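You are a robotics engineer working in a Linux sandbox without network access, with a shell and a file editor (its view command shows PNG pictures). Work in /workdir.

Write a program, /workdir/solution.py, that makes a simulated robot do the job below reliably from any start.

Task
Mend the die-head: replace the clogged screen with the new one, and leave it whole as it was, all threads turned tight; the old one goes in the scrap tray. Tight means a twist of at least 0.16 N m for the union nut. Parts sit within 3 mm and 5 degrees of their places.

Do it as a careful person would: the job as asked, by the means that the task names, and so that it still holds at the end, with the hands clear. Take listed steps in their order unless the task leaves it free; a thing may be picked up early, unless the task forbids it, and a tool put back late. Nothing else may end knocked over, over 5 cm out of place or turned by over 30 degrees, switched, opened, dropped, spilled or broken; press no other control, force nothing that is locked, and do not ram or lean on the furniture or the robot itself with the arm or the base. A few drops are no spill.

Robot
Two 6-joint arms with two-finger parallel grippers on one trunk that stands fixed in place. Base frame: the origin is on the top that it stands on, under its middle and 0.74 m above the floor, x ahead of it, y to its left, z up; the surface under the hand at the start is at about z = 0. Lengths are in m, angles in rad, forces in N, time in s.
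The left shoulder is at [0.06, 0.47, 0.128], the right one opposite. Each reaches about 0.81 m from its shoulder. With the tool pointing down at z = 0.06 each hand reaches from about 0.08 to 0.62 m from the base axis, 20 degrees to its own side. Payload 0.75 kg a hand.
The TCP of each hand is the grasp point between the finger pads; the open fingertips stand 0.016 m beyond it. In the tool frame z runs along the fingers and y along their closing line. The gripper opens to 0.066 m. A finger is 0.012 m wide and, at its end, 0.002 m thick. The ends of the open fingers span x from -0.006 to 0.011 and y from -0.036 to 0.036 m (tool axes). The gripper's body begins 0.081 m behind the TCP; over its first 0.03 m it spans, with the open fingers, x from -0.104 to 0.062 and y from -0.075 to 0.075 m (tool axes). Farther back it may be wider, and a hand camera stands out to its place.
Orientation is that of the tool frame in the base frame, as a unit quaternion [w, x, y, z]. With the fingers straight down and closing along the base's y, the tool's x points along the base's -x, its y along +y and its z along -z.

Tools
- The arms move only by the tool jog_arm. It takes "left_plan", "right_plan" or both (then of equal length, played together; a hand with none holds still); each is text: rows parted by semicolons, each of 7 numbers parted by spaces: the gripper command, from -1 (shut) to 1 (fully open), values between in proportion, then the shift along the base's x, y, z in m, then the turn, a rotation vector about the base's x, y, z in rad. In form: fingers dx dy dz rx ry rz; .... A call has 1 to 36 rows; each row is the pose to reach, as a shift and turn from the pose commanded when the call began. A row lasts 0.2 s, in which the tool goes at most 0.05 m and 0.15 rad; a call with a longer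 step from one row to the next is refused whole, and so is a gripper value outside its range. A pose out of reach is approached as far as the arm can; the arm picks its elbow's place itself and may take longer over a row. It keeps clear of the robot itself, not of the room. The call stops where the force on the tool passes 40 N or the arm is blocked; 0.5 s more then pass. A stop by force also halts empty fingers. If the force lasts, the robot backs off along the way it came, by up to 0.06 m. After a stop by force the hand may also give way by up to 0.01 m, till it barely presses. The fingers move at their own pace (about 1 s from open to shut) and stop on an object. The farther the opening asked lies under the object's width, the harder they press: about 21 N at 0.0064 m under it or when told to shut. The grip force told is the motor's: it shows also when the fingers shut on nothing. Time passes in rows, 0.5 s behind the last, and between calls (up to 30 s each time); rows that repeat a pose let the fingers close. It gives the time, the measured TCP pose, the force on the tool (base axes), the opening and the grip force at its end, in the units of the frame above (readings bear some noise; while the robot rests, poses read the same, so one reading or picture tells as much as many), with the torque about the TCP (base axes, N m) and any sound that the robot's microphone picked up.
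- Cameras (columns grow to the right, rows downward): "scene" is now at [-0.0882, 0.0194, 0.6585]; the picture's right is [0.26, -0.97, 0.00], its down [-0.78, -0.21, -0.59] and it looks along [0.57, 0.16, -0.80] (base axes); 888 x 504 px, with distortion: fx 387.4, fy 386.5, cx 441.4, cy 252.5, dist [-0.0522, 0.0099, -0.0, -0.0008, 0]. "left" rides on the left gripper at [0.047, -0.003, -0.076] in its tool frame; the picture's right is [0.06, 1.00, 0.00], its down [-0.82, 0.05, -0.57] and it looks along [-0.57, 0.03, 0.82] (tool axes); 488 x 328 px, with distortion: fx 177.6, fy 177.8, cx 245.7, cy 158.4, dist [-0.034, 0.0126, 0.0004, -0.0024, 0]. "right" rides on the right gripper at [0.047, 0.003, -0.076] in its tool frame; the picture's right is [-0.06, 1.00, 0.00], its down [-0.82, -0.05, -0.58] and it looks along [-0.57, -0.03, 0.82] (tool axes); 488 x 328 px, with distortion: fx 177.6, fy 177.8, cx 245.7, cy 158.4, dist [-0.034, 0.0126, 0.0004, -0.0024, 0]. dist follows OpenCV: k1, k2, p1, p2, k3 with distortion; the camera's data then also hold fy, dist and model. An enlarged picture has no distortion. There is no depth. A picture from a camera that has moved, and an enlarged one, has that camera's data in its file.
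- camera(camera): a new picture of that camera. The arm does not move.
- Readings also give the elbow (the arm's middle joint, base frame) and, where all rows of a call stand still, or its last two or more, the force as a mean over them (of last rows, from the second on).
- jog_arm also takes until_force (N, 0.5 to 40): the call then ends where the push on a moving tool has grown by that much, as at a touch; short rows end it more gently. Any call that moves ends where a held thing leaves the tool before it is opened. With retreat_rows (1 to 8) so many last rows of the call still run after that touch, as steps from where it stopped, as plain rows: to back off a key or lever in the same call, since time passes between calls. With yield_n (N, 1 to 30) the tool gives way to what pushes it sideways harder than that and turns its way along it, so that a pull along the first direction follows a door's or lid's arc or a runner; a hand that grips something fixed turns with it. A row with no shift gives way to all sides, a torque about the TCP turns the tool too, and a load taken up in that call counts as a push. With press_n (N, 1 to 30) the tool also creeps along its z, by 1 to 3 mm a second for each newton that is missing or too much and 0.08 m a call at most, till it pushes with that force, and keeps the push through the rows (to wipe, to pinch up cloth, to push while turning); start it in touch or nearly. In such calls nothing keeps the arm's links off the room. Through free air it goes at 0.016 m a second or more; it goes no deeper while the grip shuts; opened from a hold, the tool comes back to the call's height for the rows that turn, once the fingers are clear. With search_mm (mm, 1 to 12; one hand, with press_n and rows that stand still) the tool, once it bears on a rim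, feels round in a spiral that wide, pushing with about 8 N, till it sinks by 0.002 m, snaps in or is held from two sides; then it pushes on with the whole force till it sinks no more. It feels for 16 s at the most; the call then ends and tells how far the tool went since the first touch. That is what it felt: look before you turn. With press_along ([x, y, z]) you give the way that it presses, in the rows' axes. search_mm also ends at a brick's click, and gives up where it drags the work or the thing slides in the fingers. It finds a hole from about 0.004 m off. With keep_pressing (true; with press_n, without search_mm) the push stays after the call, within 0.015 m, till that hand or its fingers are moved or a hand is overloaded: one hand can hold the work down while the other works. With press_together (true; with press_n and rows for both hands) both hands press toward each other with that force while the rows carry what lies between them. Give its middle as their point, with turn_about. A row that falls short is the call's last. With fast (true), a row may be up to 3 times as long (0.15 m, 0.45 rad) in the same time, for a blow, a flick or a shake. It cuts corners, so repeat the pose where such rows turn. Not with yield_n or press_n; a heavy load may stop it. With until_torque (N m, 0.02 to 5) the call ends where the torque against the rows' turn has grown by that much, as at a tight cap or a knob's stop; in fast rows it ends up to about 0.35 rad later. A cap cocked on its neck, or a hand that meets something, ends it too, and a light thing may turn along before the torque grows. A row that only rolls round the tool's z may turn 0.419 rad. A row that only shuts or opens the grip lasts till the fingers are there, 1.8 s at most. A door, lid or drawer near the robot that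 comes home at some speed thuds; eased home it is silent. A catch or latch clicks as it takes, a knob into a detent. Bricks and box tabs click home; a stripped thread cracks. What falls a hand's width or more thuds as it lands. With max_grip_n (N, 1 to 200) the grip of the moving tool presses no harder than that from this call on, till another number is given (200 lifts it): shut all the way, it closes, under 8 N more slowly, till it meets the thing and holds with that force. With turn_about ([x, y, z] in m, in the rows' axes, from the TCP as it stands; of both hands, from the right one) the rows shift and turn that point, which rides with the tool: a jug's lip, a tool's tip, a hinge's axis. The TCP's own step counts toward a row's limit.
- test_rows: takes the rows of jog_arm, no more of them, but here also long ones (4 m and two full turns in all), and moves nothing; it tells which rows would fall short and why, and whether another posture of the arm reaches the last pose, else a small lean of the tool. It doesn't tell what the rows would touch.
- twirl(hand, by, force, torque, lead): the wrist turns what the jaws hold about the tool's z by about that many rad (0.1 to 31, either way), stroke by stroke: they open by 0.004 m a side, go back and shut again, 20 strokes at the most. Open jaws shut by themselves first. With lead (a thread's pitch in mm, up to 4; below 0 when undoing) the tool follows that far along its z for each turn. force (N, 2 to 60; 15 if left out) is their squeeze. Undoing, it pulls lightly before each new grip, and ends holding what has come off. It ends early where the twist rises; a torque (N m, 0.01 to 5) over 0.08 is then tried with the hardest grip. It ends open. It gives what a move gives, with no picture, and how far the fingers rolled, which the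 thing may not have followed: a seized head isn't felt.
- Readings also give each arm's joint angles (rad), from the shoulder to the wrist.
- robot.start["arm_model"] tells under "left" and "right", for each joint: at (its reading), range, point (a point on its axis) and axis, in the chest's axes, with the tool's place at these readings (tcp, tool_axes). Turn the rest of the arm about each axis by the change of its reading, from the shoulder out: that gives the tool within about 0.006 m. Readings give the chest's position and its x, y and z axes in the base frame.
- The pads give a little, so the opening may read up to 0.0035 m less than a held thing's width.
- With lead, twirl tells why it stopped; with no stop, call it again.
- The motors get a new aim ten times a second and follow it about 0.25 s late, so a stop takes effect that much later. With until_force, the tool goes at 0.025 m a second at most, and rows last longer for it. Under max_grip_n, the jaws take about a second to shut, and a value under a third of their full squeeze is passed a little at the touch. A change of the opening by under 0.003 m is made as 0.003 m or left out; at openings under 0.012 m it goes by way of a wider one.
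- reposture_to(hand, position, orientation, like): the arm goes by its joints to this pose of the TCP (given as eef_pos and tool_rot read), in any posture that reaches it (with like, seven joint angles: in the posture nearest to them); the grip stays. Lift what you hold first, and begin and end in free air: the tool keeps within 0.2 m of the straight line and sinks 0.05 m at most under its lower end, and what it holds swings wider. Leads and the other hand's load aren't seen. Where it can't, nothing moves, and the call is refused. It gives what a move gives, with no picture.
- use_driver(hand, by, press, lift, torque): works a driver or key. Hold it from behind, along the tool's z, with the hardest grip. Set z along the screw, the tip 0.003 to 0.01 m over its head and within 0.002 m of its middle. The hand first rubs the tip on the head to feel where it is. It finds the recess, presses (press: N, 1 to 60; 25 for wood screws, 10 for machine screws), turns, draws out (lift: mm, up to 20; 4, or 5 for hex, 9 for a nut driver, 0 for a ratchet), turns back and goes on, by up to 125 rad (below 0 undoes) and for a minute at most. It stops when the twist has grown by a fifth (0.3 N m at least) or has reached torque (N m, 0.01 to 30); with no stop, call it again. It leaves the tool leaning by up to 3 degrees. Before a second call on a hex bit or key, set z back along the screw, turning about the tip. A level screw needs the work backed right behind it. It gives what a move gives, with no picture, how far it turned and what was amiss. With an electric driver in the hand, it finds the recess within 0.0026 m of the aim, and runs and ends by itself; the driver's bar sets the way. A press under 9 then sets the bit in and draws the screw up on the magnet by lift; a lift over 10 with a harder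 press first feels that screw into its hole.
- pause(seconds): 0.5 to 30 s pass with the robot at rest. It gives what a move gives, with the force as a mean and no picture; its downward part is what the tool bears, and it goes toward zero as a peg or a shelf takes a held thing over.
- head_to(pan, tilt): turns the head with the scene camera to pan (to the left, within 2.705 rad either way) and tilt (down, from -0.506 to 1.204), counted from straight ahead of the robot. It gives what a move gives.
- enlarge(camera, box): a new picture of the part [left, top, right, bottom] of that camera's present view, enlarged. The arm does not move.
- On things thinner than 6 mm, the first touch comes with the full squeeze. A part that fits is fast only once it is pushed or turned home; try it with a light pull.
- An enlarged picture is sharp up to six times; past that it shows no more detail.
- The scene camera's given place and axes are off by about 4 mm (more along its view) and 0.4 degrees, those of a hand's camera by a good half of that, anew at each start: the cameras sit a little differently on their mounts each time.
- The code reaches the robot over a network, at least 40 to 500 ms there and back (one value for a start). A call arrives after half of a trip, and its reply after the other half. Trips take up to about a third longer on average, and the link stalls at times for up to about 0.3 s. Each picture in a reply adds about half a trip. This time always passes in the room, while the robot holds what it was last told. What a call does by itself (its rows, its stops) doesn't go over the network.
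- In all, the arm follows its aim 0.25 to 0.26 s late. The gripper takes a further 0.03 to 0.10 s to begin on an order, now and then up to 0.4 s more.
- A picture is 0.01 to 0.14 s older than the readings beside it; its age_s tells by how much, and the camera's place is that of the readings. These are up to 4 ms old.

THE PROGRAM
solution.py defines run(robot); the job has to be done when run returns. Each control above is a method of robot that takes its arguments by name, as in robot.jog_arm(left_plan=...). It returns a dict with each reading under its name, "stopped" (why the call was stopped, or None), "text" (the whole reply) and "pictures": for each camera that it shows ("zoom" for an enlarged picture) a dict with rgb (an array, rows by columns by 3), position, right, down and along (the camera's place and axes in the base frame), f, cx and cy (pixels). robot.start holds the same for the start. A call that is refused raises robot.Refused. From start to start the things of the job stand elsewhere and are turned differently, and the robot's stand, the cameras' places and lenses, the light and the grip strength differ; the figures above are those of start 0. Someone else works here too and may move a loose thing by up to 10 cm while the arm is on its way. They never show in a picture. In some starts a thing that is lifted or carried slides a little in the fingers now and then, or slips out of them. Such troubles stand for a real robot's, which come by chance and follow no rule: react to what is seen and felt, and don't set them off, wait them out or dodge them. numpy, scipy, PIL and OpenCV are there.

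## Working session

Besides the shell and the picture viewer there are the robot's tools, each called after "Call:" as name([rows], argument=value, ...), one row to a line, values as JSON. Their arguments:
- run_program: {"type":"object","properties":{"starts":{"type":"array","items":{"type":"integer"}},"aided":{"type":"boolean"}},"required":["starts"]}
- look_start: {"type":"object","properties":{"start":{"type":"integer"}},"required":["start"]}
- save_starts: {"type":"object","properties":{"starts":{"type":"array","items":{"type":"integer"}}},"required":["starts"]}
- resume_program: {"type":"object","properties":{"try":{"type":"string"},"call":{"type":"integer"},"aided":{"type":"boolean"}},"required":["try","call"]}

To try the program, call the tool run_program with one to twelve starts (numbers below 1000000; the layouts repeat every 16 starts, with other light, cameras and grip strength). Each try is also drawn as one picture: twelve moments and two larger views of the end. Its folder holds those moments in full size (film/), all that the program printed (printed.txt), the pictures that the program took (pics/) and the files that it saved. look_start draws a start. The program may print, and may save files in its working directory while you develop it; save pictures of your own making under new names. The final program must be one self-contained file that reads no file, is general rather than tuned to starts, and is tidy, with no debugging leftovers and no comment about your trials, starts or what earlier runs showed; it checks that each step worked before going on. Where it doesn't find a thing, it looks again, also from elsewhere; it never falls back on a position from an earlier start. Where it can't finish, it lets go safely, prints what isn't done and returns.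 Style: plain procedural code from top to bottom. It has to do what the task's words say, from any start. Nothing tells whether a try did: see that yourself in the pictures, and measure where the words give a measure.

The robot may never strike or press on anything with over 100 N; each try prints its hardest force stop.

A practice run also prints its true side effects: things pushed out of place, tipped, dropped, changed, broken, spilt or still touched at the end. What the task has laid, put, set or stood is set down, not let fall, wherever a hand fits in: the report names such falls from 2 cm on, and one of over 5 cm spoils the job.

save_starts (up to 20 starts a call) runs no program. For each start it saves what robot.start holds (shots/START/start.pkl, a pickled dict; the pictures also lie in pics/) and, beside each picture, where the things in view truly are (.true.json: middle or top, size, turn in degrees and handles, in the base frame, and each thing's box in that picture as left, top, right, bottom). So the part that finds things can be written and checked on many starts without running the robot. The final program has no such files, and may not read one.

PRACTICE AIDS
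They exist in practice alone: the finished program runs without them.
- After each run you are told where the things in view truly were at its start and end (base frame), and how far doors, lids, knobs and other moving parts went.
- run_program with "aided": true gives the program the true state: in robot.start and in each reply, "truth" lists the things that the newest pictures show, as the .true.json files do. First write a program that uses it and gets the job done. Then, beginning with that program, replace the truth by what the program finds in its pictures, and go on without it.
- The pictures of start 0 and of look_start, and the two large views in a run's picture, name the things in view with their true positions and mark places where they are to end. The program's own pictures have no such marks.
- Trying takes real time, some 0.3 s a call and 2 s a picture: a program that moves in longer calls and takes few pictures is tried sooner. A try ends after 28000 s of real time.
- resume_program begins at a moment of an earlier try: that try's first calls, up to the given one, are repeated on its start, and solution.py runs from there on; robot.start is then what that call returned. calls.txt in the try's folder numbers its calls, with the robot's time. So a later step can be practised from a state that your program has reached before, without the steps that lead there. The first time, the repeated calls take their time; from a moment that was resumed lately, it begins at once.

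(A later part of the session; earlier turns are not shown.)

View /workdir/my/a.png

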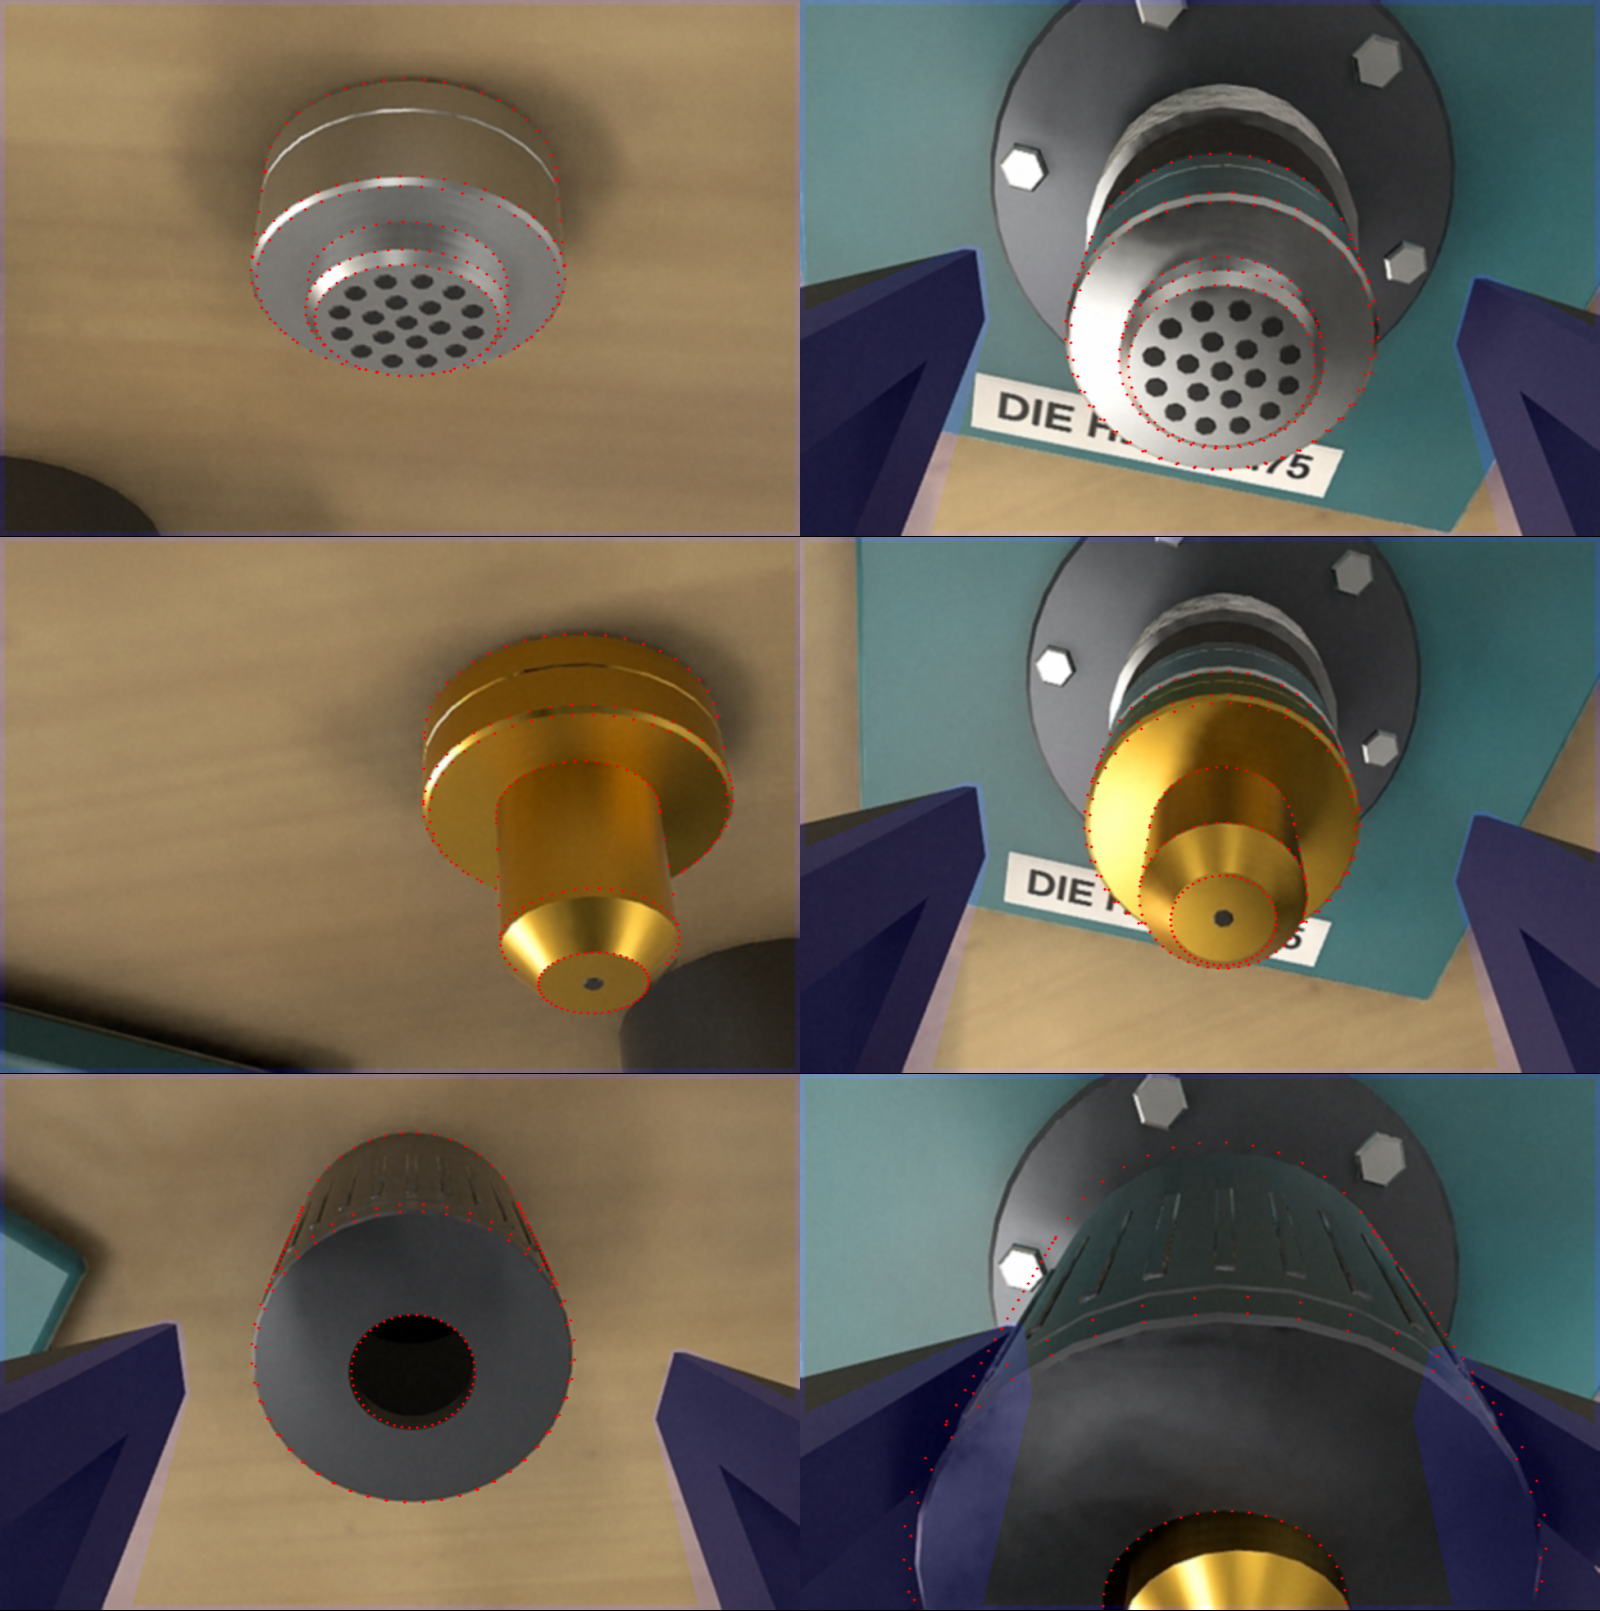

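```bash
cd /workdir && ls && for f in src/*.py; do echo "#### $f"; cat $f; done
```

```text
dev
my
pics
runs
shots
solution.py
src
start0
#### src/a_head.py
"""Change the screen of the die-head.

From the bottom up the die-head is: stand, screen, breaker plate, strand die, and the
union nut over them all. The left hand takes it apart and puts it together; the right
hand fetches the new screen. The arms' own readings are some degrees and millimetres
off, so every grip and every placing is aimed by fitting outlines to the hand's pictures.
"""
from types import SimpleNamespace

import cv2
import numpy as np
from scipy.spatial.transform import Rotation

UP = np.array([0.0, 0.0, 1.0])
JOINTS = [0, 1, 3, 4, 5, 6]
FULL_OPENING = 0.066
FINGER_END = 0.016


FINGER = np.array([[-0.0075, 0.0, -0.004], [-0.0004, -0.0003, 0.016], [0.0094, -0.0003, 0.016],
                   [0.0094, 0.001, 0.016], [0.0112, 0.009, -0.004]])
DISC = SimpleNamespace(
    profile=[(0.019, 0), (0.019, 0.0152), (0.0182, 0.016), (0.012, 0.016), (0.012, 0.0198), (0.0108, 0.021)],
    rims=[(0.019, 0), (0.019, 0.0152), (0.0182, 0.016), (0.012, 0.016), (0.012, 0.0198), (0.0108, 0.021)])
DIE = SimpleNamespace(
    profile=[(0.019, 0), (0.019, 0.0112), (0.0182, 0.012), (0.01, 0.012), (0.01, 0.029), (0.006, 0.034)],
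    rims=[(0.019, 0), (0.019, 0.0112), (0.0182, 0.012), (0.01, 0.012), (0.01, 0.029), (0.006, 0.034)])
NUT = SimpleNamespace(
    profile=[(0.0275, 0), (0.0275, 0.061), (0.0267, 0.062)],
    rims=[(0.0275, 0), (0.0275, 0.061), (0.0267, 0.062), (0.0105, 0.062)])


#### src/b_kin.py
# ---------------------------------------------------------------- kinematics

def turn(vector):
    return Rotation.from_rotvec(vector).as_matrix()


def turn_between(new, old):
    return Rotation.from_matrix(new @ old.T).as_rotvec()


def norm(vector):
    return np.linalg.norm(vector, axis=-1)


def pointing_down(heading, lean=0.0):
    """Tool axes with the fingers down, leaning ahead along the heading."""
    return turn(heading * UP) @ turn([0, -lean, 0]) @ np.diag([-1.0, 1.0, -1.0])


def forward(arm, q):
    """The tool's place and axes, the Jacobian and the joints' places at these angles."""
    axes, shift, spindles, joints = np.eye(3), arm.chest, [], []
    for spindle, point, step in zip(arm.spindles, arm.points, turn(arm.spindles * (q - arm.at)[:, None])):
        spindles.append(axes @ spindle)
        joints.append(axes @ point + shift)
        shift = shift + axes @ (point - step @ point)
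        axes = axes @ step
    tcp, spindles, joints = axes @ arm.tcp + shift, np.array(spindles), np.array(joints)
    return tcp, axes @ arm.tool_axes, np.hstack([np.cross(spindles, tcp - joints), spindles]).T, joints


def inverse(arm, place, axes, q):
    """Joint angles near q that bring the tool to a pose, or as near to it as they can."""
    for _ in range(40):
        tcp, tool_axes, jacobian, _ = forward(arm, q)
        miss = np.r_[place - tcp, turn_between(axes, tool_axes)]
        if abs(miss).max() < 1e-5:
            break
        step = np.linalg.solve(jacobian.T @ jacobian + 1e-4 * np.eye(6), jacobian.T @ miss)
        q = np.clip(q + step * min(1, 0.5 / abs(step).max()), *arm.limits.T)
    return q


def make_arm(robot, hand):
    model = robot.start["arm_model"][hand]
    spindles = np.array(model["axis"])[JOINTS]
    arm = SimpleNamespace(
        robot=robot, hand=hand, chest=np.array(robot.start["chest position"]),
        spindles=spindles / norm(spindles)[:, None], points=np.array(model["point"])[JOINTS],
        at=np.array(model["at"])[JOINTS], limits=np.array(model["range"])[JOINTS],
        tcp=np.array(model["tcp"]), tool_axes=Rotation.from_matrix(np.array(model["tool_axes"]).T).as_matrix(),
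        shift=np.zeros(3), twist=np.zeros(3), grip=1.0, held=None, load=0.0)
    arm.shoulder = arm.chest + arm.points[1]
    take_readings(arm, robot.start)
    arm.order = (arm.read_place, arm.read_axes)
    picture = robot.start["pictures"][hand]
    arm.eye = arm.read_axes.T @ (picture["position"] - arm.read_place)
    arm.eye_axes = arm.read_axes.T @ camera_axes(picture)
    return arm


def take_readings(arm, reply):
    q = np.array(reply[arm.hand + "_joint angles"])[JOINTS]
    tcp, _, jacobian, _ = forward(arm, q)
    arm.q = q + np.linalg.pinv(jacobian[:3]) @ (reply[arm.hand + "_eef_pos"] - tcp)
    arm.read_place, arm.read_axes = forward(arm, arm.q)[:2]
    arm.opening = reply[arm.hand + "_opening"]
    arm.reply = reply


def heading_to(arm, place):
    return np.arctan2(place[1] - arm.shoulder[1], place[0] - arm.shoulder[0])


def tool_pose(arm):
    """Where the tool truly is. The readings' error turns along with the arm's waist."""
    waist = turn(heading_to(arm, arm.read_place) * UP)
    return arm.read_place + waist @ arm.shift, turn(waist @ arm.twist) @ arm.read_axes


def as_read(arm, place, axes):
    """What the motors will read when the tool truly is at this pose."""
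    waist = turn(heading_to(arm, place) * UP)
    waist = turn(heading_to(arm, place - waist @ arm.shift) * UP)
    return place - waist @ arm.shift, turn(-waist @ arm.twist) @ axes


def correct_readings(arm, place, axes):
    """Note the pose at which the tool has been seen to be."""
    waist = turn(heading_to(arm, arm.read_place) * UP)
    arm.shift, arm.twist = waist.T @ (place - arm.read_place), waist.T @ turn_between(axes, arm.read_axes)


#### src/c_move.py
# ---------------------------------------------------------------- moving

def send(arm, poses, **options):
    """Play poses, given as the motors read them. Tells why it stopped, if it did."""
    for first in range(0, len(poses), 36):
        chunk = poses[first:first + 36]
        rows = [np.r_[arm.grip, place - arm.order[0], turn_between(axes, arm.order[1])] for place, axes in chunk]
        plan = "; ".join(" ".join(f"{value:.6f}" for value in row) for row in rows)
        take_readings(arm, arm.robot.jog_arm(**{arm.hand + "_plan": plan}, **options))
        arm.order = chunk[-1]
        if arm.reply["stopped"]:
            arm.order = (arm.read_place, arm.read_axes)
            return arm.reply["stopped"]
    return None


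def line(start, end, step, angle=0.12):
    """Poses on the straight way from one pose to another, the first left out."""
    shift, swing = end[0] - start[0], turn_between(end[1], start[1])
    count = int(max(1, np.ceil(norm(shift) / step), np.ceil(norm(swing) / angle)))
    return [(start[0] + shift * k / count, turn(swing * k / count) @ start[1]) for k in range(1, count + 1)]


def sag_and_friction(arm, place):
    """How far each joint hangs off its aim, and how far it trails the aim when it moves."""
    reach = norm((place - arm.shoulder)[:2])
    shoulder = 0.051 * reach - 0.0038
    burden = arm.load * np.array([0, 0.0037 * reach, 0.00075, 0, 0, 0])
    sag = -np.array([0, shoulder, 0.0092, 0, 0, 0]) - burden
    return sag, np.array([0.0043, 0.6 * shoulder, 0.007, 0.002, 0.001, 0.003]) + 0.2 * burden


def move(arm, poses, step=0.03, **options):
    """Go through true poses on straight lines, aiming beyond them by the joints' sag and friction."""
    here, q, aims = tool_pose(arm), arm.q, [arm.order]
    lead = inverse(arm, *arm.order, q) - q - sag_and_friction(arm, here[0])[0]
    resting = q
    for start, end in zip([here] + poses, poses):
        for place, axes in line(start, end, step):
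            q = inverse(arm, *as_read(arm, place, axes), q)
            sag, friction = sag_and_friction(arm, place)
            spare = 1.0 if norm(place - here[0]) > 0.012 else 2.0
            lead = np.clip(lead, -spare * friction - 0.002, spare * friction + 0.002)
            way = np.sign(q - resting) * (abs(q - resting) > 0.0012)
            lead = np.where(way != 0, way * np.maximum(way * lead, friction), lead)
            resting = np.where(way != 0, q, resting)
            aims += line(aims[-1], forward(arm, q + sag + lead)[:2], 0.048, 0.145)
    return send(arm, aims[1:], **options)


def settle(arm, place, axes, within=0.0006, step=0.01):
    """Go to a true pose and correct until the tool is there. Tells whether it got there."""
    for _ in range(8):
        if move(arm, [(place, axes)], step):
            return False
        miss = place - tool_pose(arm)[0]
        dbg("   settle", miss * 1000)  # DEV
        if norm(miss[:2]) < within and abs(miss[2]) < 2 * within:
            return True
    return False


def set_fingers(arm, opening, **options):
    arm.grip = float(np.clip(2 * opening / FULL_OPENING - 1, -1, 1))
    send(arm, [arm.order] * 3, **options)


def anchor(arm):
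    """Give the arm an absolute aim, so that the aim that later rows start from is known."""
    place = arm.read_place + 0.01 * UP
    x, y, z, w = Rotation.from_matrix(arm.read_axes).as_quat().tolist()
    arm.order = (place, arm.read_axes)
    take_readings(arm, arm.robot.reposture_to(
        hand=arm.hand, position=place.tolist(), orientation=[w, x, y, z], like=arm.reply[arm.hand + "_joint angles"]))


#### src/d_view.py
# ---------------------------------------------------------------- pictures

def camera_axes(picture):
    return Rotation.from_matrix(np.array([picture["right"], picture["down"], picture["along"]]).T).as_matrix()


def make_view(picture, eye, axes):
    """A picture freed of distortion, with the camera's pose and a mask of its usable part."""
    lens = np.array([[picture["f"], 0, picture["cx"]], [0, picture.get("fy", picture["f"]), picture["cy"]], [0, 0, 1]])
    rgb = np.asarray(picture["rgb"], np.float32)
    usable = np.zeros(rgb.shape[:2], np.uint8)
    usable[3:-3, 3:-3] = 1
    if picture.get("dist") is not None:
        maps = cv2.initUndistortRectifyMap(lens, np.array(picture["dist"]), None, lens, usable.shape[::-1], cv2.CV_32FC1)
        rgb, usable = cv2.remap(rgb, *maps, cv2.INTER_CUBIC), cv2.remap(usable, *maps, cv2.INTER_NEAREST)
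    return SimpleNamespace(rgb=cv2.GaussianBlur(rgb, (0, 0), 0.7), usable=usable, lens=lens, eye=eye, axes=axes)


def project(view, points):
    seen = (points - view.eye) @ view.axes @ view.lens.T
    return seen[..., :2] / np.maximum(seen[..., 2:], 0.005)


def on_level(view, pixels, height):
    """Where the rays through these pixels meet a level plane."""
    pixels = np.asarray(pixels, float)
    rays = np.concatenate([pixels, np.ones_like(pixels[..., :1])], -1) @ np.linalg.inv(view.lens).T @ view.axes.T
    return view.eye + rays * (height - view.eye[2]) / rays[..., 2:]


def sample(image, pixels, mode=cv2.INTER_LINEAR):
    pixels = np.clip(pixels, -10, 5000).astype(np.float32)
    return cv2.remap(image, pixels[..., 0], pixels[..., 1], mode)


def hide(view, points, margin=3):
    """Mask out what lies behind the hull of these points."""
    hull = cv2.convexHull(np.clip(project(view, points), -9000, 9000).astype(np.int32))
    cv2.fillConvexPoly(view.usable, hull, 0)
    cv2.polylines(view.usable, [hull], True, 0, 2 * margin)


#### src/e_fit.py
# ---------------------------------------------------------------- fitting outlines
# An outline is an array with one row for each edge point, in the thing's own frame: the point,
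# the edge's direction, the outward direction, and the change of colour that is expected
# outward across it (zero where any edge will do).

def edge_rows(points, along, outward, cue=(0, 0, 0)):
    return np.hstack(np.broadcast_arrays(points, along, outward, np.asarray(cue, float)))


def straight_edge(start, end, outward, count, cue=(0, 0, 0)):
    start, end = np.asarray(start), np.asarray(end)
    return edge_rows(start + np.linspace(0.06, 0.94, count)[:, None] * (end - start), end - start, outward, cue)


def spokes(count):
    angles = np.linspace(0, 2 * np.pi, count, endpoint=False)
    return np.stack([np.cos(angles), np.sin(angles), np.zeros(count)], -1)


def round_edge(radius, height, count=48, cue=(0, 0, 0)):
    return edge_rows(spokes(count) * radius + height * UP, np.cross(UP, spokes(count)), spokes(count), cue)


def in_sight(points, profile, eye):
    """Which points are not hidden from the eye by a turned body with this profile."""
    radii, heights = np.array(profile).T
    levels = np.arange(heights[0] + 0.00025, heights[-1], 0.0005)
    share = (levels - points[:, 2:]) / (eye[2] - points[:, 2:])
    ray = points[:, None, :2] + share[..., None] * (eye[:2] - points[:, None, :2])
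    return ~((share > 0) & (norm(ray) < np.interp(levels, heights, radii) - 0.0001)).any(1)


def part_outline(shape, eye):
    """The visible rims and flanks of a turned part."""
    rows = [round_edge(radius, height) for radius, height in shape.rims]
    for (radius, low), (next_radius, high) in zip(shape.profile, shape.profile[1:]):
        if radius == next_radius and high - low > 0.01 and norm(eye[:2]) > 1.3 * radius:
            for side in (-1, 1):
                angle = np.arctan2(eye[1], eye[0]) + side * np.arccos(radius / norm(eye[:2]))
                out = np.array([np.cos(angle), np.sin(angle), 0])
                rows.append(straight_edge(out * radius + low * UP, out * radius + high * UP, out, int((high - low) / 0.003)))
    rows = np.vstack(rows)
    return rows[in_sight(rows[:, :3], shape.profile, eye)]


def edge_normals(view, rows, place, axes):
    """The edge points in the picture, and the outward normals there."""
    points = place + rows[:, :3] @ axes.T
    pixels = project(view, points)
    along = project(view, points + 1e-3 * rows[:, 3:6] @ axes.T) - pixels
    outward = project(view, points + 1e-3 * rows[:, 6:9] @ axes.T) - pixels
    normals = along[:, ::-1] * [1, -1] / (norm(along)[:, None] + 1e-12)
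    return pixels, normals * np.sign((normals * outward).sum(1))[:, None]


def match_edges(view, rows, place, axes, reach):
    """For each edge point the clearest edge of the picture within reach (pixels) across it."""
    pixels, normals = edge_normals(view, rows, place, axes)
    steps = np.arange(-np.ceil(2 * reach) - 1, np.ceil(2 * reach) + 2) / 2
    track = pixels[:, None] + normals[:, None] * steps[:, None]
    slope = np.gradient(np.sqrt(np.maximum(sample(view.rgb, track), 0) + 10), 0.5, axis=1)
    cue = rows[:, None, 9:]
    strength = np.where(cue.any(2), (slope * cue).sum(2), norm(slope)) * (1 - 0.4 * (steps / steps[-1]) ** 2)
    usable = sample(view.usable, track, cv2.INTER_NEAREST) > 0
    before, middle, after = strength[:, :-2], strength[:, 1:-1], strength[:, 2:]
    peaks = np.where((middle > before) & (middle >= after) & usable[:, 1:-1], middle, 0)
    best = np.arange(len(rows)), peaks.argmax(1)
    bend = np.minimum(before[best] - 2 * middle[best] + after[best], -1e-6)
    offset = steps[1:-1][best[1]] + np.clip(0.25 * (before[best] - after[best]) / bend, -0.5, 0.5)
    seen = usable[:, len(steps) // 2]
    weight = np.clip((peaks[best] - 0.06) / 0.25, 0, 1)
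    return rows[seen, :3], (pixels + normals * offset[:, None])[seen], normals[seen], weight[seen]


def fit_outline(views, outline, pose, slack, reaches):
    """Shift and turn a pose until the outline lies on the pictures' edges.

    slack tells how far each of the six freedoms may be off, in the thing's axes; reaches are the
    angles within which edges are sought, round by round. Gives the pose and the share of the
    outline that is borne out."""
    place, axes = pose
    support = 0.0
    for reach in reaches:
        found = [match_edges(view, outline((view.eye - place) @ axes), place, axes, max(1.5, reach * view.lens[0, 0]))
                 for view in views]
        for _ in range(4):
            matrix = np.diag(1 / np.square(slack))
            pull = matrix @ np.r_[(pose[0] - place) @ axes, turn_between(pose[1], axes) @ axes]
            borne = []
            for view, (points, edges, normals, weight) in zip(views, found):
                pixels = project(view, place + points @ axes.T)
                moved = [points + 1e-5 * unit for unit in np.eye(3)] + [points + 1e-5 * np.cross(unit, points) for unit in np.eye(3)]
                slopes = ((project(view, place + np.array(moved) @ axes.T) - pixels) * normals).sum(2) / 1e-5
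                miss = ((edges - pixels) * normals).sum(1)
                scale = max(0.4, 0.2 * reach * view.lens[0, 0])
                trust = weight / (scale ** 2 + miss ** 2) / 4
                matrix += slopes * trust @ slopes.T
                pull += slopes * trust @ miss
                borne.append(weight * (abs(miss) < 0.8))
            step = np.linalg.solve(matrix, pull)
            place, axes = place + axes @ step[:3], axes @ turn(step[3:])
            support = np.concatenate(borne).sum() / max(30, len(np.concatenate(borne)))
    return (place, axes), support


def finger_corners(arm, side):
    """In the tool frame: a finger's far edge, the two ends of its tip, and its outer edge."""
    return (FINGER + [0, arm.opening / 2, 0]) * [1, side, 1]


def hide_fingers(view, arm, pose):
    for side in (-1, 1):
        corners = pose[0] + finger_corners(arm, side) @ pose[1].T
        rays = (corners - view.eye) / ((corners - view.eye) @ view.axes[:, 2:])
        rays[[0, -1]] += 12 * (rays[[0, -1]] - rays[[1, -2]])
        hide(view, view.eye + rays)
```

```bash
cd /workdir && ls dev my runs && for f in dev/load.py dev/dbg.py dev/sheet.py dev/e4lib.py dev/e7.py; do echo "#### $f"; cat $f; done
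```

```text
dev:
an7.py
dbg.py
e1.py
e2.py
e3.py
e4.py
e4lib.py
e5.py
e6.py
e7.py
explib.py
explib2.py
fit0.py
fit1.py
geo.py
kin.py
load.py
oldfit.py
sheet.py
vis0.py

my:
a.png
leaflet.png
sheet0.png
sheet1.png
sheet2.png
sheet3.png

runs:
002_start13
003_start13
004_start2
005_start2
005_start4
006_start2
007_start2
008_start2
009_start2
010_start2
011_start2
012_start3
012_start5
#### dev/load.py
import sys,glob,pickle; sys.path.insert(0,'dev')
for f in sorted(glob.glob('src/*.py')): exec(open(f).read())
exec(open('dev/dbg.py').read())
from sheet import sheet
def fake(n):
    return SimpleNamespace(start=pickle.load(open(f'shots/{n}/start.pkl','rb')))
def oldview(l,hidef=True):
    pic=l['pic']; v=make_view(pic,pic['position'],camera_axes(pic))
    if hidef and l['tag']!='scene': hide_fingers(v,SimpleNamespace(opening=l['opening']),l['tool'])
    return v
def overlay(v,items,s=2,mask=True):
    im=v.rgb.copy()
    if mask: im[v.usable==0,2]+=35
    im=cv2.resize(np.clip(im,0,255).astype(np.uint8),None,fx=s,fy=s,interpolation=cv2.INTER_CUBIC)
    for (outline,(p,R)),col in zip(items,((255,0,0),(0,255,0),(255,255,0),(255,0,255),(0,255,255))*4):
        for u,w in project(v,p+outline((v.eye-p)@R)[:,:3]@R.T):
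            if abs(u)<3000 and abs(w)<3000: cv2.circle(im,(int(((u+.5)*s-.5)*16),int(((w+.5)*s-.5)*16)),18,col,-1,cv2.LINE_AA,4)
    return im
#### dev/dbg.py
import pickle, time
np.set_printoptions(precision=1, suppress=True, linewidth=200)
LOG = []
def dbg(*a): pass
def save_log(): pickle.dump(LOG, open('log.pkl', 'wb'))
#### dev/sheet.py
import cv2, numpy as np
def sheet(ims,fn,cols=3,w=488,labels=None):
    h=int(w*328/488); rows=(len(ims)+cols-1)//cols
    W=np.zeros((rows*h,cols*w,3),np.uint8)
    for i,im in enumerate(ims):
        s=min(w/im.shape[1],h/im.shape[0]); t=cv2.resize(im,(int(im.shape[1]*s),int(im.shape[0]*s)),interpolation=cv2.INTER_AREA if s<1 else cv2.INTER_CUBIC)
        t=np.ascontiguousarray(t)
        if labels: cv2.putText(t,str(labels[i]),(3,14),0,0.5,(255,255,0),1)
        W[(i//cols)*h:(i//cols)*h+t.shape[0],(i%cols)*w:(i%cols)*w+t.shape[1]]=t
    cv2.imwrite(fn,W[...,::-1])
#### dev/e4lib.py
G=dict(ph=.012,ch=.0015,fr=.04,fz=.018,nr=.0275,nz=.083,cr=.01,cz=.095)
def snap(arm,tag,box=None,cam=None):
    cam=cam or arm.hand
    r=arm.robot.camera(camera=cam) if box is None else arm.robot.enlarge(camera=cam,box=box)
    pic=dict(list(r['pictures'].values())[0])
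    if cam!='scene':
        p,R=tool_pose(arm); pic['position']=p+R@arm.eye; pic['right'],pic['down'],pic['along']=(R@arm.eye_axes).T
    LOG.append(dict(tag=tag,pic=pic,q=arm.q,tool=tool_pose(arm),opening=arm.opening,truth=r.get('truth')))
    return pic
def tr(names=('nut','die','plate')):
    print('    truth',[(t['name'],t['centre'],t['yaw'],t['tilt']) for t in LOG[-1]['truth'] if 'centre' in t and t['name'].split()[-1] in names])
def calib(arm,c,yaw,tag,parts=('plate','flange')):
    pic=snap(arm,tag); x,_,res=fit(pic,c,yaw,G,parts); p,R=tool_pose(arm)
    R2=rv(x[3:])@R; p2=pic['position']+x[:3]-R2@arm.eye
    correct_readings(arm,p2,R2)
    print(tag,'corr mm',(p2-p)*1e3,'deg',np.degrees(x[3:]),'res %.2f'%res)
def st(arm,tag):
    r=arm.reply; print(tag,'t',r['t'],'p',tool_pose(arm)[0]*1e3,'tilt',np.degrees(tool_pose(arm)[1][:2,2]),'F',r[arm.hand+'_contact_force'],'T',r[arm.hand+'_torque'],'open',arm.opening,r[arm.hand+'_gripper_force'],'roll %.2f'%arm.q[5],r['stopped'],[l for l in r['text'].split('\n') if not l.startswith(('left_','right_','chest','head','t:','left joints','right joints'))])
def scene_box(robot,P,w=148):
    u,v=proj(pickle.load(open('/workdir/shots/2/start.pkl','rb'))['pictures']['scene'],P); return [int(u-w/2),int(v-w*.284),int(u+w/2),int(v+w*.284)]
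ZB=[152,60,336,184]

def roll(arm,by,rise=0,**o):
    n=int(np.ceil(abs(by)/.3)); p,R=arm.order
    return send(arm,[(p+rise*UP*k/n,R@turn(UP*by*k/n)) for k in range(1,n+1)],**o)
def keep(arm,name): pickle.dump({k:v for k,v in vars(arm).items() if k not in('robot',)},open(name+'.pkl','wb')); print('KEPT',name,arm.reply['t'])
def restore(robot,fn):
    arm=SimpleNamespace(**pickle.load(open(fn,'rb'))); arm.robot=robot
    take_readings(arm,robot.pause(seconds=.5)); return arm
def both(arm,tag): snap(arm,tag); snap(arm,tag+'z',ZB)
#### dev/e7.py
def run(robot):
    arm=make_arm(robot,'left'); anchor(arm); rng=np.random.default_rng(1); D=[]
    for c in ([.44,.42,.15],[.46,.5,.06],[.59,.48,.07],[.58,.48,.15],[.3,.5,.08]):
        c=np.array(c); R=pointing_down(heading_to(arm,c)); send(arm,line(arm.order,(c,R),.03))
        def rec(k): D.append(dict(k=k,order=arm.order,p=arm.read_place,R=arm.read_axes,q=arm.q,qr=arm.reply['left_joint angles'],t=arm.reply['t'],F=arm.reply['left_contact_force']))
        rec(-1); off=np.zeros(3)
        for k in range(30):
            if k%3==0: off=np.r_[off[:2],rng.uniform(-.02,.02)]
            elif k%3==1: off=rng.uniform(-.008,.008,3)*[1,1,2.5]
            else: off=off+rng.normal(0,.002,3)
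            send(arm,line(arm.order,(c+off,R),.006)); rec(k)
    pickle.dump(D,open('d.pkl','wb'))
```

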